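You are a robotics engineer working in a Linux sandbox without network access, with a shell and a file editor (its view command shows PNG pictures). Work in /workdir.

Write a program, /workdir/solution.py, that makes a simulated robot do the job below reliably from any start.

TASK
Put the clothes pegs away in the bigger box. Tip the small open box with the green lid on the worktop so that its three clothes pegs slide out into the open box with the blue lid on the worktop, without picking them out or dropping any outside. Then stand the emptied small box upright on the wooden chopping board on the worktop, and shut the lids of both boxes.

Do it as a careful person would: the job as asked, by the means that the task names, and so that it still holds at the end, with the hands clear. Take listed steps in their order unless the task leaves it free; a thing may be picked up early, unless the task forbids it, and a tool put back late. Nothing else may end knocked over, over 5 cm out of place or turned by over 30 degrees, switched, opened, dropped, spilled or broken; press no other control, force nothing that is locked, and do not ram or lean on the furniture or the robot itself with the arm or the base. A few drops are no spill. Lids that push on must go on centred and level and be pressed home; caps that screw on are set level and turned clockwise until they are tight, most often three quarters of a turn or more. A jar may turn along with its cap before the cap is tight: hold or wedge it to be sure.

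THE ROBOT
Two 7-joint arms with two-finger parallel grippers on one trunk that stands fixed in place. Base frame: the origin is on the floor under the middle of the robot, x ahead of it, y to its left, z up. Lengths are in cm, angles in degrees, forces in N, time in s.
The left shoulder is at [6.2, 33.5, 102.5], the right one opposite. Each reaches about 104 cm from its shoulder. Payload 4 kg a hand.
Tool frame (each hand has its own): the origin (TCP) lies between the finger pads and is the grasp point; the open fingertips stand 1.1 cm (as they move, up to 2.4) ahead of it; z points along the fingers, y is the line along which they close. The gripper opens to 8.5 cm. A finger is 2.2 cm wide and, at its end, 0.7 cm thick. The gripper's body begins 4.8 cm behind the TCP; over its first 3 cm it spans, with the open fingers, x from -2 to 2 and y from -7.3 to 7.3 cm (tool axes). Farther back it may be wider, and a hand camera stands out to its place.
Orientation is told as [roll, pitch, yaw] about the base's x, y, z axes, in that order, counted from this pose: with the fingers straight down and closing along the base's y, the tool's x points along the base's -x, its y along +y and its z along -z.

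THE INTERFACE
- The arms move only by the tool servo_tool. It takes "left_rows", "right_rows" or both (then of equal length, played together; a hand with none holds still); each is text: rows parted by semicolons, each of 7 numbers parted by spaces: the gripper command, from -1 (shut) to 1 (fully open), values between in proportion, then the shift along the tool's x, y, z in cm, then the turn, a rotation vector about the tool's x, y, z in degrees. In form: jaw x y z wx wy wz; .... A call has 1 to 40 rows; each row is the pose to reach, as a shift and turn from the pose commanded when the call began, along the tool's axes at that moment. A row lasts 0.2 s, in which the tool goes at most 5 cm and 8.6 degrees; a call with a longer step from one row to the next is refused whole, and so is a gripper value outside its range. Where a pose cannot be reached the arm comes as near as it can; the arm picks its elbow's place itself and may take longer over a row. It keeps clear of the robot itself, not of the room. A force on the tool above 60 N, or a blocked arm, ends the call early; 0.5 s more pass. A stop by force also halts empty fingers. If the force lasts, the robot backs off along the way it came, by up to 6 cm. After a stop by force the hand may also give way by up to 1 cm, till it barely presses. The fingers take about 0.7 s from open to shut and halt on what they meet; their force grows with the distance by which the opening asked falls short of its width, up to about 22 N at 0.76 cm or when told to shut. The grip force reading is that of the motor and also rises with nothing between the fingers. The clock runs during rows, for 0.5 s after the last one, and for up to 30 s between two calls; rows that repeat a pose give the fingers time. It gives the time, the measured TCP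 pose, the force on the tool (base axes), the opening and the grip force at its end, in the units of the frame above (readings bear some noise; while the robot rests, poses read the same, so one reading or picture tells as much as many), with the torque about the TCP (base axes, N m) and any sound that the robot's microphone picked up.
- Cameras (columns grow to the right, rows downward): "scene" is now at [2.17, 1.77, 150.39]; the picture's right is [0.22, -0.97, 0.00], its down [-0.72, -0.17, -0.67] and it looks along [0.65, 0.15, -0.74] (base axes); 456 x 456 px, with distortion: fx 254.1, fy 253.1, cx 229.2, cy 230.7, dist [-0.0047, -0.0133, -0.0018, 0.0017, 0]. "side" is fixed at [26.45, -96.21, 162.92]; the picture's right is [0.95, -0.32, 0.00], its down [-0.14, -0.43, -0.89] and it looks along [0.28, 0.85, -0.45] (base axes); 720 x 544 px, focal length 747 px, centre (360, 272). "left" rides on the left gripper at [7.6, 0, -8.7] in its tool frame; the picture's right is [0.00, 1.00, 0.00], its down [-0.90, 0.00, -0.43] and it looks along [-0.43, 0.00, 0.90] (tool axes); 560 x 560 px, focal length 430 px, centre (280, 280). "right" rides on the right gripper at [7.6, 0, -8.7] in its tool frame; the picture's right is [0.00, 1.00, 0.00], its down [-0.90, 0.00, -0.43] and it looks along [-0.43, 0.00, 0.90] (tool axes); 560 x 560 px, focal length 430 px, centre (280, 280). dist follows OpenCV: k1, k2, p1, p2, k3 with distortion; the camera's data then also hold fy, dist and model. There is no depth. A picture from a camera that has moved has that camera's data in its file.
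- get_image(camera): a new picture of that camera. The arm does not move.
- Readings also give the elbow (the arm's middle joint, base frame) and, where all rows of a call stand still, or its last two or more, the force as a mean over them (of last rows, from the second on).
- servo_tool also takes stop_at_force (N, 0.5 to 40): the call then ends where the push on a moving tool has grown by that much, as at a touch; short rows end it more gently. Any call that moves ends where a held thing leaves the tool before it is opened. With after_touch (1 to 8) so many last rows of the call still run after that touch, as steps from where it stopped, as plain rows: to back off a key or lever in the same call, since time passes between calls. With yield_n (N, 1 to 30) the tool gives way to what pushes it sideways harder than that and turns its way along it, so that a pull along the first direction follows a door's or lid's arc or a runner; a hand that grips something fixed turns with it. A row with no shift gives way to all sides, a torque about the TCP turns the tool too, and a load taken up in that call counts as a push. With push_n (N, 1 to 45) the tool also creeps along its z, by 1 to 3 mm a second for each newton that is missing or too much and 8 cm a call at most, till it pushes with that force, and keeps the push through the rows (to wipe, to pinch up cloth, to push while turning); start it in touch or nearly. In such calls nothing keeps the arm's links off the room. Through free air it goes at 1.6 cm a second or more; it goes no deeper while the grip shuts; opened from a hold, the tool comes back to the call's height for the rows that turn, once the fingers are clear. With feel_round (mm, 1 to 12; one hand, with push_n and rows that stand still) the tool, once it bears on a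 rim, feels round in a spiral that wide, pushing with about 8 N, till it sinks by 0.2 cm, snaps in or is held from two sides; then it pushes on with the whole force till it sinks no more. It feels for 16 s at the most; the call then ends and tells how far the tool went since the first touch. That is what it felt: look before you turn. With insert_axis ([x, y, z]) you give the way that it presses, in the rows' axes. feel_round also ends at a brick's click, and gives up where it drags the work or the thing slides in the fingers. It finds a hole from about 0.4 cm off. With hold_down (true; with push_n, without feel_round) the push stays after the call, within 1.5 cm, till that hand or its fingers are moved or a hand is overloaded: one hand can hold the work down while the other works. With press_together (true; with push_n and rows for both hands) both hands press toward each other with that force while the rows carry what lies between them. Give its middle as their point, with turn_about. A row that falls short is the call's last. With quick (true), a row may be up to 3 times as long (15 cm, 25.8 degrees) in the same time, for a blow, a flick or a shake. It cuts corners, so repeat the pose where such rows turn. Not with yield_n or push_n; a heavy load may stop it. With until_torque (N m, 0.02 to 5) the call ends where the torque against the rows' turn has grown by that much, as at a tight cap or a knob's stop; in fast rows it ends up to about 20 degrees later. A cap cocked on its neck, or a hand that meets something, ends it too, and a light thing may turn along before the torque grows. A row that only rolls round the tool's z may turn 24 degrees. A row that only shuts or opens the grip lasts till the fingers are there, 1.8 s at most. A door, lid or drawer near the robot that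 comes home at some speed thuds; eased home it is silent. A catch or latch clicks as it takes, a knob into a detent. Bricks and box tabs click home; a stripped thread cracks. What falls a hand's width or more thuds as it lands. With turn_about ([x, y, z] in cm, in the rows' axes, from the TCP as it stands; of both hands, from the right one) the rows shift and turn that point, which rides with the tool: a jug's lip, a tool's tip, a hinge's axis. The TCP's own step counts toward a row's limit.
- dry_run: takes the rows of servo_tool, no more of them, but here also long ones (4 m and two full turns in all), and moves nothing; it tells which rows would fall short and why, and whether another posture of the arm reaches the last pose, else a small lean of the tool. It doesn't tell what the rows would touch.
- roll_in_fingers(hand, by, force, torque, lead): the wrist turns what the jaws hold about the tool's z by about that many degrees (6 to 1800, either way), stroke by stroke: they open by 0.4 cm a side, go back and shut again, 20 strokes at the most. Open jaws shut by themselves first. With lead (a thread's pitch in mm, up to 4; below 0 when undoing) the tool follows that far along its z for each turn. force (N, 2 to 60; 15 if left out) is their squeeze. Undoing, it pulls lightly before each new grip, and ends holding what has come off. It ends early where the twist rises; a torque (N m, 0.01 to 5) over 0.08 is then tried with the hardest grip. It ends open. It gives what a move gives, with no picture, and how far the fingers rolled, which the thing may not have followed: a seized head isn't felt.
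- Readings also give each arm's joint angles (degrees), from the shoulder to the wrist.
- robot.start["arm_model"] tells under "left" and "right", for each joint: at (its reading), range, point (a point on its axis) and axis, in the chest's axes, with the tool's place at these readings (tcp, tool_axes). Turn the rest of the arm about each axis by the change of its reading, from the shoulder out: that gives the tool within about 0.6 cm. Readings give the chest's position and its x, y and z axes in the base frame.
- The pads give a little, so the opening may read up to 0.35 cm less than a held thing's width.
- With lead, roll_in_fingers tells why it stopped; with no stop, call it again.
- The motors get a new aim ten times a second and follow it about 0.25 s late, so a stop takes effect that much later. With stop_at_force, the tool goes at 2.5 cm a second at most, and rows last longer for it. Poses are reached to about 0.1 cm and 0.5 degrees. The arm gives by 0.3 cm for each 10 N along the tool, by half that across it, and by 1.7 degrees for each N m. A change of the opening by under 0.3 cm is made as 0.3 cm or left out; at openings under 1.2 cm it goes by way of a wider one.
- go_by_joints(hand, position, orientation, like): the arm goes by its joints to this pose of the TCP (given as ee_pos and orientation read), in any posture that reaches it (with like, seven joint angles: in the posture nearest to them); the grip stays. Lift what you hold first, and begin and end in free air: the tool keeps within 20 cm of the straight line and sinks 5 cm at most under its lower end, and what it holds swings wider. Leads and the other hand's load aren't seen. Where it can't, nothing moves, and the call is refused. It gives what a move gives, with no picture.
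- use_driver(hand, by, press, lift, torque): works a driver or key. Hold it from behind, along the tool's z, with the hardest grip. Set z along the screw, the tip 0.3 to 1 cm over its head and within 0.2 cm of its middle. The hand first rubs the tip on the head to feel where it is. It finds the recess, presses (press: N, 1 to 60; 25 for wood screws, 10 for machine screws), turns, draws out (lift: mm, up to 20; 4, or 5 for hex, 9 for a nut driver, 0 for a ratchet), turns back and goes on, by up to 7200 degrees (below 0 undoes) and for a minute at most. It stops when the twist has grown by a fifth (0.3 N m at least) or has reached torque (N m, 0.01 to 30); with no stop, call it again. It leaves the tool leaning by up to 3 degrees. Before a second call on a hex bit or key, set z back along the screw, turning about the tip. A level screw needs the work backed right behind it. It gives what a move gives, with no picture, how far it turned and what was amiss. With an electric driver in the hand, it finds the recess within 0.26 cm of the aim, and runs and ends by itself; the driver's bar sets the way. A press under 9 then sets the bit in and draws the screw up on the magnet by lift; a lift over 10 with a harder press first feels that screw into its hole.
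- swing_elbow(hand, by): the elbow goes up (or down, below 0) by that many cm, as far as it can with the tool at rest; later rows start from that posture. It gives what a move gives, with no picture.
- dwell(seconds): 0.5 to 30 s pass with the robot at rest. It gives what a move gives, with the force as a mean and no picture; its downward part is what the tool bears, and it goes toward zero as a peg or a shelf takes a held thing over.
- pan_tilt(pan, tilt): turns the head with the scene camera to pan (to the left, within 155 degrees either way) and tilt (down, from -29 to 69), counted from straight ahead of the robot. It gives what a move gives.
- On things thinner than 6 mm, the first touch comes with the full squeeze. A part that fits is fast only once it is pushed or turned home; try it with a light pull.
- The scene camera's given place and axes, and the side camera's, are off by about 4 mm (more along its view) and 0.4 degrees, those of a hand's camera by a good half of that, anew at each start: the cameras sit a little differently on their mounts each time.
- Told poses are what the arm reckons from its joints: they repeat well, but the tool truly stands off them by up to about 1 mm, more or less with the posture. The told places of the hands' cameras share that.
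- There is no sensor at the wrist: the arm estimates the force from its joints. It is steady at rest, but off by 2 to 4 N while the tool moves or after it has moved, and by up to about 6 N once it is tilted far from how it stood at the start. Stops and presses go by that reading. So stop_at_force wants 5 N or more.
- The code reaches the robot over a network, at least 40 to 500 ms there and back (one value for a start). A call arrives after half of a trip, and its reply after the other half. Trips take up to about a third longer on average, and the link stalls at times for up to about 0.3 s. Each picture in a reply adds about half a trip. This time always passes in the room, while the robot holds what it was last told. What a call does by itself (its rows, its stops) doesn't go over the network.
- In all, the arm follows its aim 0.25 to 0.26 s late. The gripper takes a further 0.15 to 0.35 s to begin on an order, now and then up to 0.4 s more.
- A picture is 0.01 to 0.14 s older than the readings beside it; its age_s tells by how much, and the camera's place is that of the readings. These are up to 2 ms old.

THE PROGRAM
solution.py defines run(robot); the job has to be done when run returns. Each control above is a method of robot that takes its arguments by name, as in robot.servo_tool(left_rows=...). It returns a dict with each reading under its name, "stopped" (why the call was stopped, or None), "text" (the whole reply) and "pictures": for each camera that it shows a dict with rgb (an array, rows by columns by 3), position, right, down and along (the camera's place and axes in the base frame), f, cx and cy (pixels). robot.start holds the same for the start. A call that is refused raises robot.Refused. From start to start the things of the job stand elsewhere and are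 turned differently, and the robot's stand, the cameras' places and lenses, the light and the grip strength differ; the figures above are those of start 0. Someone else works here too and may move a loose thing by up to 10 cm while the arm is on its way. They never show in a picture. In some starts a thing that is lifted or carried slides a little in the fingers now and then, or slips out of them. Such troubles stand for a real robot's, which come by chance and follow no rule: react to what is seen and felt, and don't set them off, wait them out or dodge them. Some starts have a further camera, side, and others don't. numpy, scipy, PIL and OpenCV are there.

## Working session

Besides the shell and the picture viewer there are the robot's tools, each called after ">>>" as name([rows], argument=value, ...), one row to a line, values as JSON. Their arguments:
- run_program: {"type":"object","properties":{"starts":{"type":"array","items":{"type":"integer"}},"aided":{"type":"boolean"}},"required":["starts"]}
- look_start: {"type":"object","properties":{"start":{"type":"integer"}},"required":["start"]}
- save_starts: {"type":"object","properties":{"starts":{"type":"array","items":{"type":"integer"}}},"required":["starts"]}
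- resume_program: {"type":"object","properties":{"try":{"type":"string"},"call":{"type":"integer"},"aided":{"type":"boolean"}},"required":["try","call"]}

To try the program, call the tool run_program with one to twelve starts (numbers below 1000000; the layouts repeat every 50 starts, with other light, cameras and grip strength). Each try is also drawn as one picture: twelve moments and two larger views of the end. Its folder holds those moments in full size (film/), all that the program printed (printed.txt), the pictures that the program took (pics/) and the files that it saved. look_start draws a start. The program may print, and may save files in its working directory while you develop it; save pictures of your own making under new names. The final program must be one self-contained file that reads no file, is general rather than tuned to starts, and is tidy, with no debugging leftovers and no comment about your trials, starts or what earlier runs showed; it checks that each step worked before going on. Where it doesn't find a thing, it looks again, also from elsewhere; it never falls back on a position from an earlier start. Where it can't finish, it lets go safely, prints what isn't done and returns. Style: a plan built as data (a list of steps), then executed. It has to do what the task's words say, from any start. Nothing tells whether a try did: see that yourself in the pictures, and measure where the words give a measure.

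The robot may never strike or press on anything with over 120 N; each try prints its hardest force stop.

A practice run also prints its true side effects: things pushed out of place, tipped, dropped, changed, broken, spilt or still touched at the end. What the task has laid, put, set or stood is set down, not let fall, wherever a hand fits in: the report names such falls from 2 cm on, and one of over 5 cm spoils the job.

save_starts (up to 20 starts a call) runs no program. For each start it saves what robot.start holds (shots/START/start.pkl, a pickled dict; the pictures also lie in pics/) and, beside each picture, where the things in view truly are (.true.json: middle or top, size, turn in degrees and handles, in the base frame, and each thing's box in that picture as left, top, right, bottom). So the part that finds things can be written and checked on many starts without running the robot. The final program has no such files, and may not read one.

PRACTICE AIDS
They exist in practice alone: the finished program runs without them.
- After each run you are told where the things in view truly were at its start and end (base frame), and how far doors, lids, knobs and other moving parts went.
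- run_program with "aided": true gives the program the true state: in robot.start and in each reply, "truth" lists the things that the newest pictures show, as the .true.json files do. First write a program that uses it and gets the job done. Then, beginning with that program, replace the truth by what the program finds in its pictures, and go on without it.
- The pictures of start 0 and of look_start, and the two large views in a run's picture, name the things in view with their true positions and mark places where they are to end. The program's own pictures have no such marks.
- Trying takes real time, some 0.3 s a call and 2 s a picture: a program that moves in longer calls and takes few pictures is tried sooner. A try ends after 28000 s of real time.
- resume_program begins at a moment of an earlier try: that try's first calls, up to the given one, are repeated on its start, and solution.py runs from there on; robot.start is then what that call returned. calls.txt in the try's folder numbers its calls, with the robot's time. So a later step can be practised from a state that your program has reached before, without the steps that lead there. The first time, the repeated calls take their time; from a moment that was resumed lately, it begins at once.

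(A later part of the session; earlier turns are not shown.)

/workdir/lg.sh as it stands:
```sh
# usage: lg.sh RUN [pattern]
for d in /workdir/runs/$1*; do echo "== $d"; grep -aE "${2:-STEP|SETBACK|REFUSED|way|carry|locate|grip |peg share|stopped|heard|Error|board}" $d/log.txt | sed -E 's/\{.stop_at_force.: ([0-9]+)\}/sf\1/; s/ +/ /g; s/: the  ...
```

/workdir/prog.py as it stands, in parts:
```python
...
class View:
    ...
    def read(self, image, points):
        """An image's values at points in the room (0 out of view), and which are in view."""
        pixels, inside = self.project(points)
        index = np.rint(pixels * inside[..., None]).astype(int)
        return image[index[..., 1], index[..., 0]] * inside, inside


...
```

>>> run_program(starts=[1,2,3,10,5,6], aided=true)

```text
start 1: the program ran to its end; ended at 405 s after 240 calls; force stops 0; side effects: none; picture: runs/031_start1/film.png
truly, at the start (base frame, cm): snack box middle [47.0, 5.0, 94.2], turned 0.0 degrees; lunch box middle [50.5, -18.3, 95.0], turned 166.0 degrees; clothes peg middle [47.0, 7.0, 92.9], turned 0.0 degrees; clothes peg middle [47.0, 5.0, 92.9], turned 0.0 degrees; clothes peg middle [47.0, 3.0, 92.9], turned 0.0 degrees; bamboo chopping board middle [50.3, 44.0, 92.6], turned -109.0 degrees; snack box lid middle [47.0, 10.9, 100.4], turned to 115.0 degrees (shut 0.0, open 115.0); lunch box lid middle [48.3, -26.7, 103.7], turned to 115.0 degrees (shut 0.0, open 115.0); clothes peg jaw middle [47.0, 7.0, 93.8], turned to -0.0 degrees (shut 0.0, open 13.0); clothes peg jaw middle [47.0, 5.0, 93.8], turned to -0.0 degrees (shut 0.0, open 13.0); clothes peg jaw middle [47.0, 3.0, 93.8], turned to -0.0 degrees (shut 0.0, open 13.0); sticky note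 middle [59.0, 1.5, 150.5], turned -90.0 degrees
truly, at the end (base frame, cm): snack box middle [49.5, 37.5, 95.5], turned -123.0 degrees; lunch box middle [50.5, -18.2, 95.0], turned 166.0 degrees; clothes peg middle [50.2, -13.7, 92.9], turned 162.0 degrees; clothes peg middle [49.8, -15.4, 92.9], turned 164.0 degrees; clothes peg middle [50.1, -17.3, 92.9], turned 162.0 degrees; bamboo chopping board middle [50.3, 44.0, 92.6], turned -109.0 degrees; snack box lid middle [49.4, 37.6, 98.1], turned to -0.0 degrees (shut 0.0, open 115.0); lunch box lid middle [50.6, -18.1, 98.3], turned to -0.0 degrees (shut 0.0, open 115.0); sticky note middle [59.0, 1.5, 150.5], turned -90.0 degrees
truly, parts that move: snack box lid turns from 0 (shut) to 115 (open) degrees: 115 at the start, -0 to 115 on the way, -0 at the end; lunch box lid turns from 0 (shut) to 115 (open) degrees: 115 at the start, -0 to 115 on the way, -0 at the end; clothes peg jaw turns from 0 (shut) to 13 (open) degrees: -0 at the start, -0 to -0 on the way, -0 at the end; clothes peg jaw turns from 0 (shut) to 13 (open) degrees: -0 at the start, -0 to -0 on the way, -0 at the end; clothes peg jaw turns from 0 (shut) to 13 (open) degrees: -0 at the start, -0 to -0 on the way, -0 at the end; food box cupboard drawer slides from 0 (shut) to 410 (open) mm: 0 at the start, 0 to 0 on the way, 0 at the end; bowl cupboard drawer slides from 0 (shut) to 410 (open) mm: 0 at the start, 0 to 0 on the way, 0 at the end; clothes peg jaw turns from 0 (shut) to 13 (open) degrees: -0 at the start, -0 to -0 on the way, -0 at the end
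tip the pegs into the lunch box: the left arm stopped short (slipped)
shut the small box: the fingers missed the green lid
shut the small box: the small box is no longer where it was
The pegs are in the lunch box, the small box stands on the board and both lids are shut.
time 401.0 calls 240

start 2: the program ran to its end; ended at 520 s after 331 calls; force stops 0; side effects: none; picture: runs/031_start2/film.png
truly, at the start (base frame, cm): snack box middle [47.0, -5.0, 94.2], turned 0.0 degrees; lunch box middle [71.6, -24.7, 95.0], turned -168.0 degrees; clothes peg middle [47.0, -3.0, 92.9], turned 0.0 degrees; clothes peg middle [47.0, -5.0, 92.9], turned 0.0 degrees; clothes peg middle [47.0, -7.0, 92.9], turned 0.0 degrees; bamboo chopping board middle [51.1, 42.7, 92.6], turned 1.0 degrees; snack box lid middle [47.0, 0.9, 100.4], turned to 115.0 degrees (shut 0.0, open 115.0); lunch box lid middle [73.4, -33.2, 103.7], turned to 115.0 degrees (shut 0.0, open 115.0); clothes peg jaw middle [47.0, -3.0, 93.8], turned to -0.0 degrees (shut 0.0, open 13.0); clothes peg jaw middle [47.0, -5.0, 93.8], turned to -0.0 degrees (shut 0.0, open 13.0); clothes peg jaw middle [47.0, -7.0, 93.8], turned to -0.0 degrees (shut 0.0, open 13.0); sticky note middle [59.0, -8.5, 150.5], turned -90.0 degrees
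truly, at the end (base frame, cm): snack box middle [53.8, 40.4, 95.5], turned 155.0 degrees; lunch box middle [71.6, -24.7, 95.0], turned -168.0 degrees; clothes peg middle [75.4, -22.7, 92.9], turned 97.0 degrees; clothes peg middle [72.2, -23.3, 92.9], turned 98.0 degrees; clothes peg middle [70.5, -23.5, 92.9], turned 98.0 degrees; bamboo chopping board middle [51.1, 42.7, 92.6], turned 2.0 degrees; snack box lid middle [52.3, 37.2, 102.1], turned to 81.7 degrees (shut 0.0, open 115.0); lunch box lid middle [73.5, -33.2, 103.7], turned to 115.0 degrees (shut 0.0, open 115.0); sticky note middle [59.0, -8.5, 150.5], turned -90.0 degrees
truly, parts that move: snack box lid turns from 0 (shut) to 115 (open) degrees: 115 at the start, 81.7 to 115 on the way, 81.7 at the end; lunch box lid turns from 0 (shut) to 115 (open) degrees: 115 at the start, 115 to 115 on the way, 115 at the end; clothes peg jaw turns from 0 (shut) to 13 (open) degrees: -0 at the start, -0 to -0 on the way, -0 at the end; clothes peg jaw turns from 0 (shut) to 13 (open) degrees: -0 at the start, -0 to -0 on the way, -0 at the end; clothes peg jaw turns from 0 (shut) to 13 (open) degrees: -0 at the start, -0 to -0 on the way, -0 at the end; clothes peg jaw turns from 0 (shut) to 13 (open) degrees: -0 at the start, -0 to -0 on the way, -0 at the end; food box cupboard drawer slides from 0 (shut) to 410 (open) mm: 0 at the start, 0 to 0 on the way, 0 at the end; bowl cupboard drawer slides from 0 (shut) to 410 (open) mm: 0 at the start, 0 to 0 on the way, 0 at the end
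tip the pegs into the lunch box: the left arm stopped short (slipped)
tip the pegs into the lunch box: the small box is no longer where it was
shut the small box: no arm can reach the green lid
take the small box: the fingers missed the small box
take the small box: the fingers missed the small box
take the small box: the fingers missed the rim
take the small box: the fingers missed the rim
take the small box: the fingers missed the rim
take the small box: the fingers missed the rim
take the small box: the fingers missed the rim
take the small box: the fingers missed the rim
take the small box: the fingers missed the rim
take the small box: the fingers missed the rim
Not done: take the small box; stand the small box on the board; shut the small box; shut the lunch box; take the hands away and check.
time 520.3 calls 331

start 3: the program ran to its end; ended at 493 s after 333 calls; force stops 0; side effects: none; picture: runs/031_start3/film.png
truly, at the start (base frame, cm): snack box middle [47.0, 0.0, 94.2], turned 0.0 degrees; lunch box middle [67.7, -16.0, 95.0], turned 56.0 degrees; clothes peg middle [47.0, 2.0, 92.9], turned 0.0 degrees; clothes peg middle [47.0, 0.0, 92.9], turned 0.0 degrees; clothes peg middle [47.0, -2.0, 92.9], turned 0.0 degrees; bamboo chopping board middle [43.7, 40.7, 92.6], turned -90.0 degrees; snack box lid middle [47.0, 5.9, 100.4], turned to 115.0 degrees (shut 0.0, open 115.0); lunch box lid middle [60.5, -11.2, 103.7], turned to 115.0 degrees (shut 0.0, open 115.0); clothes peg jaw middle [47.0, 2.0, 93.8], turned to -0.0 degrees (shut 0.0, open 13.0); clothes peg jaw middle [47.0, -2.0, 93.8], turned to -0.0 degrees (shut 0.0, open 13.0); clothes peg jaw middle [47.0, 0.0, 93.8], turned to -0.0 degrees (shut 0.0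, open 13.0); sticky note middle [58.9, -3.5, 150.5], turned -90.0 degrees
truly, at the end (base frame, cm): snack box middle [44.3, 40.5, 95.5], turned 62.0 degrees; lunch box middle [67.9, -16.0, 95.0], turned 56.0 degrees; clothes peg middle [70.2, -18.5, 92.9], turned 61.0 degrees; clothes peg middle [65.5, -14.2, 92.9], turned 50.0 degrees; bamboo chopping board middle [43.7, 40.7, 92.6], turned -90.0 degrees; snack box lid middle [44.4, 40.4, 98.1], turned to -0.0 degrees (shut 0.0, open 115.0); lunch box lid middle [68.0, -16.1, 98.3], turned to -0.0 degrees (shut 0.0, open 115.0); red checked tea towel middle [55.8, -63.2, 136.2], its own corners [[55.0, -58.6, 121.7], [54.4, -67.2, 120.7], [56.2, -68.0, 121.2], [55.8, -59.2, 120.5]], 6% lying open; sticky note middle [58.9, -3.5, 150.5], turned -90.0 degrees
truly, parts that move: snack box lid turns from 0 (shut) to 115 (open) degrees: 115 at the start, -0 to 115 on the way, -0 at the end; lunch box lid turns from 0 (shut) to 115 (open) degrees: 115 at the start, -0 to 115 on the way, -0 at the end; clothes peg jaw turns from 0 (shut) to 13 (open) degrees: -0 at the start, -0 to -0 on the way, -0 at the end; clothes peg jaw turns from 0 (shut) to 13 (open) degrees: -0 at the start, -0 to -0 on the way, -0 at the end; clothes peg jaw turns from 0 (shut) to 13 (open) degrees: -0 at the start, -0 to -0 on the way, -0 at the end; food box cupboard drawer slides from 0 (shut) to 410 (open) mm: 0 at the start, 0 to 0 on the way, 0 at the end; bowl cupboard drawer slides from 0 (shut) to 410 (open) mm: 0 at the start, 0 to 0 on the way, 0 at the end; clothes peg jaw turns from 0 (shut) to 13 (open) degrees: -0 at the start, -0 to -0 on the way, -0 at the end
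tip the pegs into the lunch box: the right arm stopped short (slipped)
tip the pegs into the lunch box: the small box has slipped out of the hand
take the small box: the small box is no longer where it was
take the small box: the small box is no longer where it was
take the small box: the small box is no longer where it was
take the small box: the small box is no longer where it was
take the small box: the fingers missed the rim
take the small box: the right arm stopped short (out of reach)
take the small box: the small box is no longer where it was
The pegs are in the lunch box, the small box stands on the board and both lids are shut.
time 490.5 calls 333

start 10: the program ran to its end; ended at 304 s after 219 calls; force stops 0; side effects: none; picture: runs/031_start10/film.png
truly, at the start (base frame, cm): snack box middle [47.0, 0.0, 94.2], turned 0.0 degrees; lunch box middle [45.8, -26.3, 95.0], turned 131.0 degrees; clothes peg middle [47.0, 2.0, 92.9], turned 0.0 degrees; clothes peg middle [47.0, 0.0, 92.9], turned 0.0 degrees; clothes peg middle [47.0, -2.0, 92.9], turned 0.0 degrees; bamboo chopping board middle [54.6, 37.0, 92.6], turned -105.0 degrees; snack box lid middle [47.0, 5.9, 100.4], turned to 115.0 degrees (shut 0.0, open 115.0); lunch box lid middle [39.2, -32.0, 103.7], turned to 115.0 degrees (shut 0.0, open 115.0); clothes peg jaw middle [47.0, 2.0, 93.8], turned to -0.0 degrees (shut 0.0, open 13.0); clothes peg jaw middle [47.0, 0.0, 93.8], turned to -0.0 degrees (shut 0.0, open 13.0); clothes peg jaw middle [47.0, -2.0, 93.8], turned to -0.0 degrees (shut 0.0, open 13.0); sticky note middle [58.9, -3.5, 150.5], turned -90.0 degrees
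truly, at the end (base frame, cm): snack box middle [54.9, 35.5, 95.5], turned -124.0 degrees; lunch box middle [45.9, -26.2, 95.0], turned 131.0 degrees; clothes peg middle [49.4, -23.4, 92.9], turned 133.0 degrees; clothes peg middle [43.6, -27.1, 92.9], turned 135.0 degrees; bamboo chopping board middle [54.6, 37.0, 92.6], turned -105.0 degrees; snack box lid middle [54.8, 35.6, 98.1], turned to -0.0 degrees (shut 0.0, open 115.0); lunch box lid middle [46.0, -26.1, 98.3], turned to -0.0 degrees (shut 0.0, open 115.0); sticky note middle [58.9, -3.5, 150.5], turned -90.0 degrees; clothes peg jaw middle [48.8, -24.0, 92.9], turned to -0.0 degrees (shut 0.0, open 13.0)
truly, parts that move: snack box lid turns from 0 (shut) to 115 (open) degrees: 115 at the start, -0 to 115 on the way, -0 at the end; lunch box lid turns from 0 (shut) to 115 (open) degrees: 115 at the start, -0 to 115 on the way, -0 at the end; clothes peg jaw turns from 0 (shut) to 13 (open) degrees: -0 at the start, -0 to -0 on the way, -0 at the end; clothes peg jaw turns from 0 (shut) to 13 (open) degrees: -0 at the start, -0 to -0 on the way, -0 at the end; clothes peg jaw turns from 0 (shut) to 13 (open) degrees: -0 at the start, -0 to -0 on the way, -0 at the end; food box cupboard drawer slides from 0 (shut) to 410 (open) mm: 0 at the start, 0 to 0 on the way, 0 at the end; bowl cupboard drawer slides from 0 (shut) to 410 (open) mm: 0 at the start, 0 to 0 on the way, 0 at the end; clothes peg jaw turns from 0 (shut) to 13 (open) degrees: -0 at the start, -0 to -0 on the way, -0 at the end
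stand the small box on the board: the left arm stopped short (slipped)
The pegs are in the lunch box, the small box stands on the board and both lids are shut.
time 300.8 calls 219

start 5: the program ran to its end; ended at 316 s after 135 calls; force stops 0; side effects: snack box tipped; snack box was dropped, not set down; picture: runs/031_start5/film.png
truly, at the start (base frame, cm): snack box middle [52.0, -5.0, 94.2], turned 0.0 degrees; lunch box middle [43.9, -23.1, 95.0], turned 67.0 degrees; clothes peg middle [52.0, -3.0, 92.9], turned 0.0 degrees; clothes peg middle [52.0, -5.0, 92.9], turned 0.0 degrees; clothes peg middle [52.0, -7.0, 92.9], turned 0.0 degrees; bamboo chopping board middle [57.2, 25.7, 92.6], turned 6.0 degrees; snack box lid middle [52.0, 0.9, 100.4], turned to 115.0 degrees (shut 0.0, open 115.0); lunch box lid middle [35.9, -19.7, 103.7], turned to 115.0 degrees (shut 0.0, open 115.0); clothes peg jaw middle [52.0, -3.0, 93.8], turned to -0.0 degrees (shut 0.0, open 13.0); clothes peg jaw middle [52.0, -5.0, 93.8], turned to -0.0 degrees (shut 0.0, open 13.0); clothes peg jaw middle [52.0, -7.0, 93.8], turned to -0.0 degrees (shut 0.0, open 13.0); sticky note middle [64.0, -8.5, 150.5], turned -90.0 degrees
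truly, at the end (base frame, cm): snack box middle [40.8, -27.0, 99.9], turned 18.0 degrees; lunch box middle [44.1, -23.3, 95.0], turned 66.0 degrees; clothes peg middle [48.0, -26.2, 92.9], turned 66.0 degrees; clothes peg middle [44.5, -25.7, 93.5], turned 78.0 degrees; clothes peg middle [42.5, -25.5, 92.9], turned 84.0 degrees; bamboo chopping board middle [57.2, 25.7, 92.6], turned 6.0 degrees; snack box lid middle [40.3, -18.7, 101.4], turned to 111.3 degrees (shut 0.0, open 115.0); lunch box lid middle [36.2, -19.7, 103.7], turned to 115.0 degrees (shut 0.0, open 115.0); red checked tea towel middle [60.8, -68.2, 136.2], its own corners [[60.0, -63.6, 121.7], [59.4, -72.2, 120.7], [61.2, -73.0, 121.2], [60.8, -64.2, 120.5]], 6% lying open; sticky note middle [64.0, -8.5, 150.5], turned -90.0 degrees; clothes peg jaw middle [42.5, -25.5, 93.8], turned to -0.0 degrees (shut 0.0, open 13.0); clothes peg jaw middle [47.3, -25.9, 92.9], turned to -0.0 degrees (shut 0.0, open 13.0); clothes peg jaw middle [44.5, -25.7, 92.6], turned to -0.0 degrees (shut 0.0, open 13.0)
truly, parts that move: snack box lid turns from 0 (shut) to 115 (open) degrees: 115 at the start, 111.3 to 115 on the way, 111.3 at the end; lunch box lid turns from 0 (shut) to 115 (open) degrees: 115 at the start, 115 to 115 on the way, 115 at the end; clothes peg jaw turns from 0 (shut) to 13 (open) degrees: -0 at the start, -0 to -0 on the way, -0 at the end; clothes peg jaw turns from 0 (shut) to 13 (open) degrees: -0 at the start, -0 to -0 on the way, -0 at the end; clothes peg jaw turns from 0 (shut) to 13 (open) degrees: -0 at the start, -0 to -0 on the way, -0 at the end; food box cupboard drawer slides from 0 (shut) to 410 (open) mm: 0 at the start, 0 to 0 on the way, 0 at the end; bowl cupboard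 drawer slides from 0 (shut) to 410 (open) mm: 0 at the start, 0 to 0 on the way, 0 at the end; clothes peg jaw turns from 0 (shut) to 13 (open) degrees: -0 at the start, -0 to -0 on the way, -0 at the end
stand the small box on the board: the right arm stopped short (slipped)
stand the small box on the board: the small box has slipped out of the hand
take the small box: no arm can take the small box and go on with it
take the small box: no arm can take the small box and go on with it
take the small box: no arm can take the small box and go on with it
take the small box: no arm can take the small box and go on with it
take the small box: no arm can take the small box and go on with it
Not done: find the boxes and the board; take the small box; stand the small box on the board; see that the pegs lie in the lunch box; shut the small box; shut the lunch box; take the hands away and check.
time 259.4 calls 135

start 6: the program ran to its end; ended at 303 s after 211 calls; force stops 0; side effects: none; picture: runs/031_start6/film.png
truly, at the start (base frame, cm): snack box middle [52.0, 0.0, 94.2], turned 0.0 degrees; lunch box middle [77.6, -18.8, 95.0], turned 149.0 degrees; clothes peg middle [52.0, 2.0, 92.9], turned 0.0 degrees; clothes peg middle [52.0, 0.0, 92.9], turned 0.0 degrees; clothes peg middle [52.0, -2.0, 92.9], turned 0.0 degrees; bamboo chopping board middle [54.3, 39.8, 92.6], turned -120.0 degrees; snack box lid middle [52.0, 5.9, 100.4], turned to 115.0 degrees (shut 0.0, open 115.0); lunch box lid middle [73.1, -26.2, 103.7], turned to 115.0 degrees (shut 0.0, open 115.0); clothes peg jaw middle [52.0, 2.0, 93.8], turned to -0.0 degrees (shut 0.0, open 13.0); clothes peg jaw middle [52.0, 0.0, 93.8], turned to -0.0 degrees (shut 0.0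, open 13.0); clothes peg jaw middle [52.0, -2.0, 93.8], turned to -0.0 degrees (shut 0.0, open 13.0)
truly, at the end (base frame, cm): snack box middle [53.9, 36.7, 95.5], turned -26.0 degrees; lunch box middle [77.8, -18.6, 95.0], turned 149.0 degrees; clothes peg middle [74.7, -21.8, 92.9], turned -31.0 degrees; clothes peg middle [76.2, -20.6, 93.5], turned -35.0 degrees; clothes peg middle [78.6, -15.9, 92.9], turned -24.0 degrees; bamboo chopping board middle [54.3, 39.8, 92.6], turned -120.0 degrees; snack box lid middle [53.8, 36.6, 98.1], turned to -0.0 degrees (shut 0.0, open 115.0); lunch box lid middle [77.8, -18.5, 98.3], turned to -0.0 degrees (shut 0.0, open 115.0)
truly, parts that move: snack box lid turns from 0 (shut) to 115 (open) degrees: 115 at the start, -0 to 115 on the way, -0 at the end; lunch box lid turns from 0 (shut) to 115 (open) degrees: 115 at the start, -0 to 115 on the way, -0 at the end; clothes peg jaw turns from 0 (shut) to 13 (open) degrees: -0 at the start, -0 to -0 on the way, -0 at the end; clothes peg jaw turns from 0 (shut) to 13 (open) degrees: -0 at the start, -0 to -0 on the way, -0 at the end; clothes peg jaw turns from 0 (shut) to 13 (open) degrees: -0 at the start, -0 to -0 on the way, -0 at the end; lid turns from 0 (shut) to 82 (open) degrees: -0 at the start, -0 to -0 on the way, -0 at the end; front right hob knob turns from 0 (shut) to 240 (open) degrees: -0 at the start, -0 to -0 on the way, -0 at the end; back right hob knob turns from 0 (shut) to 240 (open) degrees: -0 at the start, -0 to -0 on the way, -0 at the end
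tip the pegs into the lunch box: the left arm stopped short (slipped)
shut the small box: the fingers missed the green lid
shut the small box: the small box is no longer where it was
The pegs are in the lunch box, the small box stands on the board and both lids are shut.
time 301.2 calls 211
```

```bash
cd /workdir; W=150 sh lg.sh 031_start1/ 'STEP|SETBACK|way|carry|locate|grip ' 2>/dev/null | sed -n 1,60p
```

```text
== /workdir/runs/031_start1/calls.txt
== /workdir/runs/031_start1/film
== /workdir/runs/031_start1/film.png
== /workdir/runs/031_start1/log.txt
== /workdir/runs/031_start1/pics
== /workdir/runs/031_start1/printed.txt
== /workdir/runs/031_start1/solution.py
```

```bash
cd /workdir; cat > lg.sh <<'EOF'
# usage: lg.sh RUN [pattern]
for d in /workdir/runs/$1; do echo "== $d"; grep -aE "${2:-STEP|SETBACK|REFUSED|way|carry|locate|grip |peg share|stopped|heard|Error|board}" $d/log.txt | sed -E 's/\{.stop_at_force.: ([0-9]+)\}/sf\1/; s/ +/ /g; s/: the force on the tool changed//' | cut -c1-${W:-170}; done
EOF
W=130 sh lg.sh 031_start1 'SETBACK|way|carry|locate True small|locate False|grip ' | sed -n 1,50p
```

```text
== /workdir/runs/031_start1
[ 10 13.2] locate True small [47.2 4.8 92. ] -0.0 lid 114.6 ERR [ 0.2 -0.2] -0.0 lid -0.4 tilt 0 0.3s
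[ 15 55.2] way move the small box by its rim right c1.5 yaw 180 pitch 90 0.1s
[ 20 56.1] locate True small [47.1 4.9 92. ] 0.1 lid 114.6 ERR [ 0.1 -0.1] 0.1 lid -0.4 tilt 0 0.4s
[ 25 59.1] locate True small [47.1 4.8 92. ] 0.1 lid 114.6 ERR [ 0.1 -0.2] 0.1 lid -0.4 tilt 0 0.4s
[ 36 78.9] locate True small [47.5 6.2 92. ] -149.9 lid 114.9 ERR [-0. 0.1] 0.1 lid -0.1 tilt 0 0.5s
[ 46 115.3] way grip the small box left c4.8 yaw 30 pitch 23 0.3s
[ 51 116.2] locate True small [47.4 6.2 92. ] -150.1 lid 114.8 ERR [-0.1 0.1] -0.1 lid -0.2 tilt 0 0.5s
[ 56 120.0] locate True small [47.4 6.2 92. ] -149.5 lid 115.0 ERR [-0.1 0.1] 0.5 lid -0.0 tilt 0 0.5s
[ 59 128.2] grip [-0.3 0. -0.1] [0. 0.3 0. ] [0.1 0.1 0.3] pegs [[48.5, 4.4, 92.9], [47.5, 6.1, 92.9], [46.5, 7.8, 92.9]]
[ 60 128.2] grip [-0. 0. -0.] [0. 0.1 0. ] [-0.1 0. 0.1] pegs [[48.5, 4.4, 92.9], [47.5, 6.1, 92.9], [46.5, 7.8, 92.9]]
[ 63 136.1] SETBACK (injected slip) lift at 2.4 w 8.06
[ 63 136.1] SETBACK the left arm stopped short (slipped)
[ 64 136.1] grip [ 1. -0. 0.2] [0.6 7.9 0. ] [-0.6 -0.2 0.2] pegs [[48.5, 4.5, 93.9], [47.5, 6.3, 93.9], [47.3, 8.6, 93.7]]
[ 65 142.7] carry reach over the lunch box c4.6 (-1, -10, 4, 2.2) 0.8s
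[ 71 143.8] grip [1. 0. 0.1] [0.8 8.3 0. ] [-0.6 0.2 0.1] pegs [[46.8, -25.7, 110.6], [47.1, -23.7, 110.6], [48.4, -21.8, 110.6]]
[ 77 149.2] grip [ 1. -0. 0.3] [1. 9.1 0. ] [-0.7 0.4 0.1] pegs [[47.5, -24.7, 106.3], [47.4, -24.1, 105.5], [48.2, -23.7, 104.7]]
[ 83 153.5] grip [ 0.9 -0. 0.5] [1.2 9.3 0. ] [-0.8 0.6 -0. ] pegs [[47.8, -23.8, 105.4], [47.6, -23.8, 104.4], [48.3, -23.9, 103.
[ 86 166.8] grip [ 0.9 -0. 0.1] [1.2 9.1 0. ] [-0.6 0.2 0.2] pegs [[50.2, -13.7, 92.9], [49.8, -15.4, 92.9], [50.1, -17.3, 92.9]]
[ 91 166.8] grip [0.9 0. 0. ] [1.3 9.4 0. ] [-0.5 0.2 0.1] pegs [[50.2, -13.7, 92.9], [49.8, -15.4, 92.9], [50.1, -17.3, 92.9]]
[ 92 204.5] carry to board c1.2 26.9s
[ 97 204.5] grip [ 0.8 0. -0. ] [ 1.2 10.2 0. ] [-0.2 -0.4 0. ] pegs [[50.2, -13.7, 92.9], [49.8, -15.4, 92.9], [50.1, -17.3, 92.9
[105 216.3] locate True small [51.2 42.2 93.3] -108.9 lid 115.0 ERR [0.7 2.3] 2.1 lid 23.7 tilt 3 0.6s
[113 227.3] way reach the green lid left c0.4 yaw 80 pitch 18 0.1s
[123 231.2] locate True small [51.2 42.2 93.3] -108.9 lid 115.0 ERR [1.5 5.2] 17.1 lid 23.8 tilt 0 1.4s
[133 238.3] locate True small [51.2 42.2 93.3] -108.9 lid 115.0 ERR [1.5 5.1] 17.1 lid 24.5 tilt 0 1.7s
[137 248.4] SETBACK the fingers missed the green lid
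[139 251.5] way reach the green lid left c0.4 yaw 80 pitch 18 0.0s
[144 252.4] locate False small [49.6 37.5 93.3] -123.4 lid 79.9 ERR [0.1 0.1] 0.6 lid -0.3 tilt 0 1.7s
[146 258.8] SETBACK the small box is no longer where it was
[156 286.1] way reach the green lid right c0.4 yaw 53 pitch 20 0.2s
[161 287.1] locate True small [49.7 37.3 93.3] -124.4 lid 78.9 ERR [ 0.2 -0.1] -0.4 lid -1.3 tilt 0 1.9s
[166 291.9] locate True small [49.4 37.3 93.3] -123.5 lid 80.9 ERR [-0.1 -0.1] 0.5 lid 0.7 tilt 0 1.6s
[181 323.6] locate True small [49.5 37.4 93.3] -123.1 lid 37.4 ERR [-0. -0.1] -0.1 lid 2.5 tilt 0 1.6s
[183 331.5] way reach the green lid left c0.0 yaw -60 pitch 62 0.0s
[188 332.4] locate True small [49.5 37.4 93.3] -123.1 lid 35.6 ERR [ 0. -0.1] -0.1 lid 0.7 tilt 0 1.7s
[193 339.3] locate True small [49.6 37.4 93.3] -123.2 lid 36.6 ERR [ 0.1 -0.1] -0.2 lid 1.7 tilt 0 1.5s
[198 344.1] locate True small [49.6 37.4 93.3] -123.0 lid 34.9 ERR [ 0.1 -0.1] -0.0 lid -0.0 tilt 0 1.7s
[206 356.2] locate True small [49.6 37.4 93.3] -123.2 lid 1.2 ERR [ 0.1 -0.1] -0.2 lid 1.2 tilt 0 1.7s
[212 366.0] way reach the blue lid right c0.0 yaw 45 pitch 62 0.1s
[236 401.0] STEP take the hands away and check
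[240 401.0] locate True small [49.7 37.7 93.3] -123.2 lid 1.5 ERR [0.2 0.2] -0.2 lid 1.5 tilt 0 1.7s
```

```bash
cd /workdir; W=130 sh lg.sh 031_start2 'SETBACK|way|carry|locate True small|locate False|grip ' | sed -n 4,50p
```

```text
[ 19 45.3] locate True small [46.9 -5.1 92. ] -0.0 lid 114.5 ERR [-0.1 -0.1] -0.0 lid -0.5 tilt 0 0.4s
[ 24 48.4] locate True small [46.8 -5.2 92. ] -0.1 lid 114.6 ERR [-0.2 -0.2] -0.1 lid -0.4 tilt 0 0.4s
[ 35 69.0] locate True small [47. -5.7 92. ] -179.6 lid 115.3 ERR [0.1 0.3] 0.4 lid 0.3 tilt 0 0.6s
[ 44 114.1] way grip the small box left c6.5 yaw 0 pitch 23 0.2s
[ 49 115.2] locate True small [46.9 -6.2 92. ] 179.4 lid 115.1 ERR [-0. -0.2] -0.6 lid 0.1 tilt 0 0.5s
[ 54 119.1] locate True small [46.8 -6.2 92. ] 179.8 lid 115.1 ERR [-0.1 -0.2] -0.2 lid 0.1 tilt 0 0.5s
[ 57 126.7] grip [ 0.1 0. -0.1] [ 0.1 -0.9 -0. ] [-0.2 -0.2 0.1] pegs [[47.0, -8.0, 92.9], [47.0, -5.9, 92.9], [47.0, -3.9, 92.9]]
[ 58 126.7] grip [-0. 0. -0.] [0.1 0.1 0. ] [-0.2 -0.2 0.1] pegs [[47.0, -8.0, 92.9], [47.0, -5.9, 92.9], [47.0, -3.9, 92.9]]
[ 61 134.0] SETBACK (injected slip) lift at 4.6 w 8.25
[ 61 134.0] SETBACK the left arm stopped short (slipped)
[ 62 134.0] grip [ 1.7 -0.1 1. ] [ 1.5 15.2 0.2] [-1.8 -0.1 0.9] pegs [[47.5, -7.8, 94.5], [47.6, -5.8, 94.4], [47.8, -3.6, 94.4]]
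[ 67 143.7] carry reach over the lunch box c7.0 (-1, -80, 12, 1.4) 0.2s
[ 74 149.5] grip [ 1.7 -0.1 1. ] [ 1.5 15.2 0.2] [-0.4 2. 0.2] pegs [[62.4, -27.0, 99.0], [64.3, -26.7, 99.0], [66.5, -26.4, 99.1]
[ 80 154.9] grip [ 0.7 0. -0.9] [ 0.9 11.7 0.3] [ 0.2 -0.1 0.2] pegs [[63.3, -26.9, 101.6], [63.9, -26.6, 100.8], [64.5, -26.4, 10
[ 81 159.5] SETBACK the small box is no longer where it was
[ 82 159.5] grip [ 0.2 0.1 -1.9] [ 1.3 12.3 0.2] [ 0.3 -1.3 0.6] pegs [[64.8, -26.6, 99.7], [65.8, -26.4, 99.7], [66.8, -26.3, 99.
[ 83 162.9] carry reach over the lunch box c6.5 (-1, -80, 4, 1.5) 0.3s
[ 89 163.9] grip [ 0.2 0.1 -1.9] [ 1.3 12.3 0.2] [ 0.3 -1.3 0.5] pegs [[64.6, -24.3, 99.2], [65.6, -24.2, 99.2], [66.6, -24.0, 99.
[ 95 169.4] grip [ 0.2 0.1 -2.1] [ 2.3 14.6 0.2] [ 0.2 -1.4 0. ] pegs [[62.9, -24.6, 101.2], [63.5, -24.4, 100.4], [64.1, -24.3, 9
[101 173.9] grip [ 0.2 0.1 -2.1] [ 2.3 14.6 0.2] [ 0.2 -1.4 0. ] pegs [[63.8, -24.7, 102.5], [63.8, -24.6, 101.5], [63.8, -24.6, 1
[104 187.2] grip [-0.3 0.1 -2.2] [0.1 9.8 0.5] [ 0.6 -1.6 1.1] pegs [[75.4, -22.7, 92.9], [72.2, -23.3, 92.9], [70.5, -23.5, 92.9]
[109 187.2] grip [-0.3 0.1 -2.2] [-0.5 9. 0.5] [ 0.7 -1.7 1.2] pegs [[75.4, -22.7, 92.9], [72.2, -23.3, 92.9], [70.5, -23.5, 92.9]
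[110 199.1] carry to board c1.2 2.6s
[115 199.1] grip [-0.3 0.1 -2.2] [-0.5 9. 0.5] [ 1.5 -0.9 1.1] pegs [[75.4, -22.7, 92.9], [72.2, -23.3, 92.9], [70.5, -23.5, 92.9]
[123 209.6] locate False small [41. 39.4 93.3] -48.1 lid 114.7 ERR [-7.3 -5.1] -179.1 lid 33.0 tilt 0 0.7s
[128 212.9] SETBACK no arm can reach the green lid
[130 230.0] way grip the small box left c0.0 yaw -48 pitch 23 0.1s
[135 231.0] locate True small [42.1 39.2 93.3] -49.2 lid 114.8 ERR [-6.2 -5.3] 179.8 lid 33.1 tilt 0 0.6s
[140 234.8] locate True small [42. 39.1 93.3] -49.1 lid 114.9 ERR [-6.3 -5.4] 179.9 lid 33.2 tilt 0 0.6s
[148 248.4] locate False small [45.8 35.5 93.3] -38.0 lid 114.9 ERR [-4.8 -6.8] -180.0 lid 33.2 tilt 0 0.6s
[149 251.7] SETBACK the fingers missed the small box
[150 262.9] way grip the small box left c0.0 yaw -38 pitch 23 0.0s
[155 263.8] locate True small [46. 35.4 93.3] -37.9 lid 115.0 ERR [-4.6 -6.9] -179.9 lid 33.3 tilt 0 0.5s
[160 267.4] locate True small [46. 35.5 93.3] -37.8 lid 114.9 ERR [-4.6 -6.8] -179.8 lid 33.2 tilt 0 0.6s
[168 281.6] locate False small [51.7 32.5 93.3] -23.3 lid 114.9 ERR [-2.1 -7.9] -178.3 lid 33.2 tilt 0 0.7s
[169 284.9] SETBACK the fingers missed the small box
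[175 309.3] way move the small box by its rim left c1.3 yaw -113 pitch 90 0.1s
[180 310.1] locate True small [49.9 32.6 93.3] -25.5 lid 115.0 ERR [-3.9 -7.8] 179.5 lid 33.3 tilt 0 0.4s
[185 313.0] locate True small [50. 32.7 93.3] -26.1 lid 115.0 ERR [-3.8 -7.7] 178.9 lid 33.3 tilt 0 0.4s
[193 321.6] locate True small [50. 32.6 93.3] -25.6 lid 115.0 ERR [-3.8 -7.8] 179.4 lid 33.3 tilt 0 0.7s
[193 321.6] SETBACK the fingers missed the rim
[197 344.8] way move the small box by its rim left c1.2 yaw -26 pitch 90 0.1s
[202 345.7] locate True small [50.3 32.8 93.3] -25.6 lid 114.9 ERR [-3.5 -7.6] 179.4 lid 33.2 tilt 0 0.5s
[207 348.7] locate True small [50.2 32.8 93.3] -25.6 lid 114.9 ERR [-3.6 -7.6] 179.4 lid 33.2 tilt 0 0.5s
[215 357.8] locate True small [50.3 32.8 93.3] -25.6 lid 114.9 ERR [-3.5 -7.6] 179.4 lid 33.2 tilt 0 0.6s
[215 357.8] SETBACK the fingers missed the rim
[216 371.3] way move the small box by its rim left c1.2 yaw -26 pitch 90 0.0s
```

```bash
cd /workdir; python3 - <<'EOF'
import glob,re,numpy as np
n=0
for d in sorted(glob.glob('runs/0[12]*')+glob.glob('runs/030*')):
    try: t=open(d+'/log.txt',errors='replace').read()
    except: continue
    g=[(np.array(a.split(),float),np.array(b.split(),float),c) for a,b,c in re.findall(r'grip \[(.*?)\] \[(.*?)\] (\[.*?\]|None)',t)]
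    if len(g)<2: continue
    n+=1
    P=max(np.linalg.norm(p) for p,r,c in g[1:]);R=max(np.linalg.norm(r) for p,r,c in g[1:])
    if P>0.45 or R>3.5: print(d,'%.1f %.1f'%(P,R))
print(n)
EOF
ls runs | sed 's/.*start//' | sort -n | uniq | tr '\n' ' '
```

```text
runs/013_start1 0.6 0.5
runs/013_start2 0.6 0.9
runs/013_start3 0.5 0.9
runs/013_start4 0.6 0.9
runs/013_start9 0.6 0.8
runs/014_start1 0.7 1.3
runs/014_start3 0.7 1.1
runs/014_start5 0.9 1.7
runs/014_start6 0.9 2.4
runs/014_start7 0.9 1.4
runs/014_start8 0.6 0.9
runs/015_start10 0.6 1.0
runs/015_start11 0.8 1.5
runs/015_start13 0.7 1.3
runs/015_start14 0.5 0.9
runs/015_start15 1.0 2.0
runs/015_start16 1.4 2.2
runs/016_start10 1.1 2.5
runs/016_start15 0.8 0.8
runs/016_start17 1.0 1.7
runs/016_start19 2.0 4.1
runs/016_start20 0.6 0.5
runs/016_start53 0.5 0.9
runs/017_start18 0.5 0.9
runs/018_start21 0.8 2.0
runs/018_start22 1.0 2.6
runs/018_start23 0.9 0.5
runs/018_start24 1.8 3.8
runs/018_start25 0.7 1.0
runs/018_start26 0.9 2.3
runs/018_start27 0.8 1.0
runs/018_start28 0.9 1.3
runs/022_start24 0.7 1.5
runs/023_start36 0.6 0.8
runs/023_start38 0.5 1.1
runs/023_start56 0.5 0.7
runs/024_start101 0.6 0.4
runs/024_start102 0.6 0.8
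runs/024_start111 0.9 1.5
runs/024_start129 1.2 1.0
runs/024_start137 0.5 0.7
runs/024_start139 0.5 0.6
runs/025_start109 0.6 0.9
runs/025_start110 1.3 5.2
101
0 1 2 3 4 5 6 7 8 9 10 11 12 13 14 15 16 17 18 19 20 21 22 23 24 25 26 27 28 29 30 31 32 33 34 35 36 37 38 39 53 56 100 101 102 103 104 105 106 107 108 109 110 111 112 113 114 115 116 117 118 119 120 121 122 123 124 125 126 127 128 129 130 131 132 133 134 135 136 137 138 139 1065 2002 
```

```bash
cd /workdir; for r in 025_start110 024_start129 016_start19; do W=70 sh lg.sh $r 'grip \['; done; cat runs/031_start1/calls.txt | sed -n '60,66p;98,106p' | cut -c1-150
```

```text
== /workdir/runs/025_start110
[ 49 106.2] grip [ 0.2 0. -0.6] [ 0.3 -1.1 -0. ] [ 0.3 0.2 -0.3] pegs 
[ 50 106.2] grip [-0. 0. -0.1] [0.2 0.5 0. ] [ 0. 0.1 -0. ] pegs [[48.
[ 59 117.6] grip [-0.1 -0. 0.1] [0.6 0.7 0. ] [-0.1 0.1 0.1] pegs [[38
[ 68 139.9] grip [-0.2 -0. 0.3] [0.8 1.2 0. ] [-0.1 0.3 0.2] pegs [[48
[ 72 139.9] grip [-0.2 -0. 0.1] [0.9 1.4 0. ] [-0.1 0.1 0.2] pegs [[48
[ 82 156.0] grip [-0.5 -0. -1.2] [2. 4.8 0. ] [ 0.7 1. -0.4] pegs [[48
== /workdir/runs/024_start129
[ 25 56.0] grip [ 0.5 -0. -0.6] [ 0. -0.9 -0. ] [ 0.6 -0. -0.6] pegs [
[ 26 56.0] grip [ 0.5 -0. -0.7] [-0. -0.8 -0. ] [ 0.6 -0. -0.7] pegs [
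[ 35 68.9] grip [ 0.5 -0. -0.6] [-0.2 -1. -0. ] [ 0.3 -0.5 -0.7] pegs 
[ 44 93.7] grip [ 0.5 -0. -0.9] [-0.2 -0.4 -0. ] [ 0.6 -0.6 -0.8] pegs
[ 48 93.7] grip [ 0.4 -0. -1.1] [-0.4 0. -0. ] [ 0.7 -0.7 -0.9] pegs [
[ 56 107.9] grip [ 0.3 -0. -1. ] [-0.6 0.1 -0. ] [ 0.7 0.7 -0.8] pegs 
== /workdir/runs/016_start19
[ 53 109.6] grip [-0.1 0. -0.6] [-0.2 0.4 -0. ] [ 0.1 0.1 -0.2] pegs [
[ 54 109.6] grip [-0.1 0. -0.6] [-0. 0.6 -0. ] [ 0.2 0.1 -0.2] pegs [[
[ 59 117.8] grip [-0.2 0. -0.7] [ 0. 0.9 -0. ] [ 0.3 -0.1 -0.2] pegs [
[ 63 136.5] grip [-0.2 0. -0.6] [ 0.3 1. -0. ] [ 0.2 0. -0.1] pegs [[5
[ 67 136.5] grip [-0.2 0. -0.7] [ 0.3 1.1 -0. ] [ 0.3 -0.1 -0.2] pegs 
[ 72 147.6] grip [-0.5 0. -1.9] [1.5 3.8 0. ] [ 0.8 1.1 -0.6] pegs [[5
60 128.8 s get_image
61 131.9 s servo_tool
62 134.2 s servo_tool
63 136.1 s servo_tool
64 136.3 s get_image
65 142.7 s servo_tool
66 143.8 s servo_tool
98 207.7 s servo_tool
99 210.9 s servo_tool
100 212.6 s servo_tool
101 216.3 s servo_tool
102 216.5 s get_image
103 216.8 s get_image
104 217.1 s get_image
105 217.4 s get_image
106 219.8 s servo_tool
```

```bash
cd /workdir; W=130 sh lg.sh 031_start3 'SETBACK|way|carry|locate True small|locate False|grip ' | sed -n 7,48p
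```

```text
[ 31 46.1] grip [0. 0. 0.1] [ 0.2 -0.3 -0. ] [-0.1 0.1 0. ] pegs [[47.0, 2.0, 93.0], [47.0, 0.0, 93.0], [47.0, -2.0, 93.0]]
[ 34 52.8] SETBACK (injected slip) lift at 7.1 w 8.51
[ 34 52.8] SETBACK the right arm stopped short (slipped)
[ 40 57.5] locate False small [47.1 0.7 92. ] 26.3 lid 106.2 ERR [8. 0.9] 26.3 lid -7.7 tilt 64 2.5s
[ 41 61.9] SETBACK the small box has slipped out of the hand
[ 51 91.1] way move the small box by its rim left c0.3 yaw -154 pitch 90 0.2s
[ 56 91.8] locate False small [46.5 0.1 92. ] 9.6 lid 105.3 ERR [5. 0.5] 145.6 lid -8.8 tilt 90 2.0s
[ 62 96.9] locate False small [45. -1.6 92. ] 7.1 lid 97.8 ERR [ 3.5 -1.2] 143.1 lid -16.3 tilt 90 2.4s
[ 62 96.9] SETBACK the small box is no longer where it was
[ 63 108.8] way move the small box by its rim left c0.1 yaw -173 pitch 90 0.1s
[ 68 109.6] locate False small [47.1 1.1 92. ] 11.3 lid 85.0 ERR [5.6 1.5] 147.3 lid -29.1 tilt 90 2.1s
[ 74 114.6] locate True small [47.2 0.6 92. ] 11.4 lid 84.9 ERR [5.7 1. ] 147.4 lid -29.2 tilt 90 2.4s
[ 74 114.6] SETBACK the small box is no longer where it was
[ 83 148.3] way grip the small box right c10.5 yaw 11 pitch 23 0.2s
[ 88 149.1] locate True small [47.7 0.6 92. ] 14.9 lid 86.5 ERR [6.2 1. ] 150.9 lid -27.6 tilt 90 2.2s
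[ 93 153.6] locate False small [47.6 3.2 92. ] 18.3 lid 75.4 ERR [5.8 3.8] 110.3 lid -38.8 tilt 90 2.0s
[ 94 157.9] SETBACK the small box is no longer where it was
[102 184.7] way move the small box by its rim left c0.2 yaw -162 pitch 90 0.5s
[112 189.2] locate False small [48.8 -0.1 92. ] 13.5 lid 88.8 ERR [7. 0.5] 105.5 lid -25.4 tilt 90 4.2s
[118 194.1] locate True small [48.6 -0.1 92. ] 13.5 lid 85.6 ERR [6.8 0.5] 105.5 lid -28.6 tilt 90 2.2s
[118 194.1] SETBACK the small box is no longer where it was
[119 204.1] way move the small box by its rim left c0.1 yaw -167 pitch 90 0.0s
[124 204.8] locate True small [48.6 0. 92. ] 11.7 lid 86.8 ERR [6.8 0.6] 103.7 lid -27.4 tilt 90 2.3s
[129 208.8] locate True small [48.5 0.1 92. ] 11.9 lid 87.8 ERR [6.7 0.7] 103.9 lid -26.4 tilt 90 2.2s
[137 218.2] locate True small [48.5 0.1 92. ] 11.2 lid 86.1 ERR [6.7 0.7] 103.2 lid -28.1 tilt 90 2.2s
[137 218.2] SETBACK the fingers missed the rim
[147 254.5] way grip the small box right c10.4 yaw 11 pitch 23 1.5s
[149 257.0] SETBACK the right arm stopped short (out of reach)
[152 267.4] way grip the small box right c10.4 yaw 11 pitch 23 0.1s
[157 268.2] locate False small [49.1 -3.9 92. ] -34.4 lid 114.5 ERR [-0.1 0.1] 0.6 lid -0.1 tilt 0 2.2s
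[158 272.7] SETBACK the small box is no longer where it was
[162 284.1] way grip the small box right c11.2 yaw -34 pitch 23 0.1s
[167 284.9] locate True small [49. -3.8 92. ] -34.5 lid 114.9 ERR [-0.2 0.2] 0.5 lid 0.3 tilt 0 1.7s
[172 288.9] locate True small [49. -3.8 92. ] -34.5 lid 114.2 ERR [-0.2 0.2] 0.5 lid -0.4 tilt 0 1.7s
[175 296.6] grip [-0.2 -0. -0.1] [ 0.1 -0.8 -0. ] [-0.1 0.2 0.2] pegs [[51.3, -3.7, 92.9], [50.1, -5.6, 92.9], [48.8, -7.5, 92.9]]
[176 296.6] grip [-0. -0. -0.] [ 0. -0.1 -0. ] [-0.2 0.3 0. ] pegs [[51.3, -3.7, 92.9], [50.1, -5.6, 92.9], [48.8, -7.5, 92.9]]
[182 309.7] carry reach over the lunch box c11.3 (1, 40, 4, 1.7) 0.9s
[188 310.4] grip [0. 0. 0.1] [ 0. -0.6 -0. ] [-0.2 -0.2 0.2] pegs [[62.9, -10.8, 111.5], [64.3, -12.5, 111.5], [65.4, -13.9, 111.5
[196 316.0] grip [0.1 0. 0.2] [ 0.1 -0.1 0. ] [-0.2 -0.4 0.2] pegs [[63.1, -10.8, 108.3], [63.3, -11.4, 107.5], [63.7, -11.8, 106.
[203 319.7] grip [-0. 0. 0.4] [0.2 0.5 0. ] [-0.3 -0.6 0.1] pegs [[63.8, -11.4, 109.5], [63.7, -11.5, 108.5], [63.7, -11.6, 107.5]
[214 338.5] grip [-0. 0. 0.2] [ 0.1 -0.6 0. ] [-0.3 -0.3 0.3] pegs [[71.2, -20.0, 92.9], [70.0, -18.4, 92.9], [65.4, -14.1, 92.9]]
[219 338.5] grip [-0. 0. 0.] [ 0.1 -0.5 0. ] [-0.2 -0.2 0.2] pegs [[71.2, -20.0, 92.9], [70.0, -18.4, 92.9], [65.4, -14.1, 92.9]]
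```

```bash
cd /workdir; W=130 sh lg.sh 031_start10 'SETBACK|way|carry|locate True small|locate False|grip ' | grep -A9 injected;  W=130 sh lg.sh 031_start6 'SETBACK|way|carry|locate True small|locate False|grip ' | grep -A16 injected
```

```text
[104 158.6] SETBACK (injected slip) board at 4.3 w 8.16
[104 158.6] SETBACK the left arm stopped short (slipped)
[109 158.6] grip [ 1.2 -0. 0.3] [ 1.2 11.2 0.1] [-0.5 -0.7 0.3] pegs [[49.3, -23.5, 92.9], [47.1, -25.8, 92.9], [43.5, -27.1, 92.9
[110 164.6] carry to board c0.9 2.3s
[115 164.6] grip [ 1.2 -0. 0.2] [ 1.2 11.8 0.1] [-0.5 -0.7 0.2] pegs [[49.3, -23.5, 92.9], [47.1, -25.8, 92.9], [43.5, -27.1, 92.9
[123 176.3] locate True small [55.6 36.1 93.3] -123.3 lid 114.6 ERR [0.2 0.4] 0.7 lid 4.7 tilt 2 0.8s
[131 186.5] way reach the green lid left c0.4 yaw 65 pitch 18 0.1s
[136 187.4] locate True small [55.6 36.1 93.3] -123.3 lid 114.6 ERR [-0.2 2.1] -5.3 lid 3.4 tilt 0 0.5s
[146 193.2] locate True small [55.6 36.1 93.3] -123.3 lid 114.6 ERR [-0.2 1.8] -5.3 lid 4.2 tilt 0 1.3s
[160 224.2] locate True small [54.9 35.7 93.3] -123.7 lid 39.4 ERR [0. 0.2] 0.3 lid 4.0 tilt 0 2.1s
[ 34 54.3] SETBACK (injected slip) lift at 4.7 w 8.24
[ 34 54.3] SETBACK the left arm stopped short (slipped)
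[ 35 54.3] grip [ 1.4 0.1 -0.6] [-2.9 22.3 -0.6] [-0.3 0.2 -0.1] pegs [[52.4, 1.7, 94.5], [52.6, -0.4, 94.5], [52.8, -2.5, 94.5]]
[ 41 65.8] carry reach over the lunch box c8.4 (1, -30, 4, 3.1) 0.3s
[ 47 67.7] grip [ 1.2 0.1 -0.9] [-4.1 24.6 -0.4] [ 0.1 0.1 -0.2] pegs [[80.9, -10.8, 103.9], [79.9, -12.7, 104.0], [78.8, -14.6, 1
[ 53 72.0] grip [ 1.2 0.1 -0.9] [-4.1 24.8 -0.4] [ 0.2 0.3 -0. ] pegs [[80.4, -11.8, 107.6], [80.1, -12.3, 106.8], [79.8, -12.8, 1
[ 59 75.2] grip [ 1.1 0.2 -1. ] [-4.1 24.5 -0.4] [0.1 0.2 0.2] pegs [[80.1, -12.7, 110.0], [80.0, -12.7, 109.0], [80.0, -12.7, 108
[ 62 87.2] grip [ 1.1 0.1 -0.9] [-3.9 24.5 -0.5] [ 0.1 0.2 -0.2] pegs [[74.6, -21.9, 92.9], [76.0, -20.8, 93.5], [78.4, -16.1, 92.
[ 67 87.2] grip [ 1.1 0.1 -0.9] [-3.9 24.7 -0.5] [ 0.1 0.2 -0.1] pegs [[74.6, -21.9, 92.9], [76.0, -20.8, 93.5], [78.4, -16.1, 92.
[ 73 131.1] carry to board c2.7 63.1s
[ 78 131.1] grip [ 1.1 0.1 -0.9] [-3.9 24.9 -0.5] [ 0.1 0.1 -0.1] pegs [[74.6, -21.9, 92.9], [76.0, -20.8, 93.5], [78.4, -16.1, 92
[ 86 142.1] locate True small [53.9 37.2 93.3] -28.1 lid 114.9 ERR [-0.1 -0.1] -0.1 lid 21.1 tilt 0 0.7s
[ 98 163.1] way reach the green lid left c1.5 yaw -86 pitch 61 0.1s
[103 163.8] locate True small [54. 37.1 93.3] -28.1 lid 114.8 ERR [ 0. -0.2] -0.1 lid 21.0 tilt 0 0.6s
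[108 166.6] locate True small [54.2 37.2 93.3] -28.2 lid 114.3 ERR [ 0.2 -0.1] -0.2 lid 20.5 tilt 0 0.7s
[112 175.4] SETBACK the fingers missed the green lid
[114 178.4] way reach the green lid left c1.5 yaw -85 pitch 62 0.1s
```

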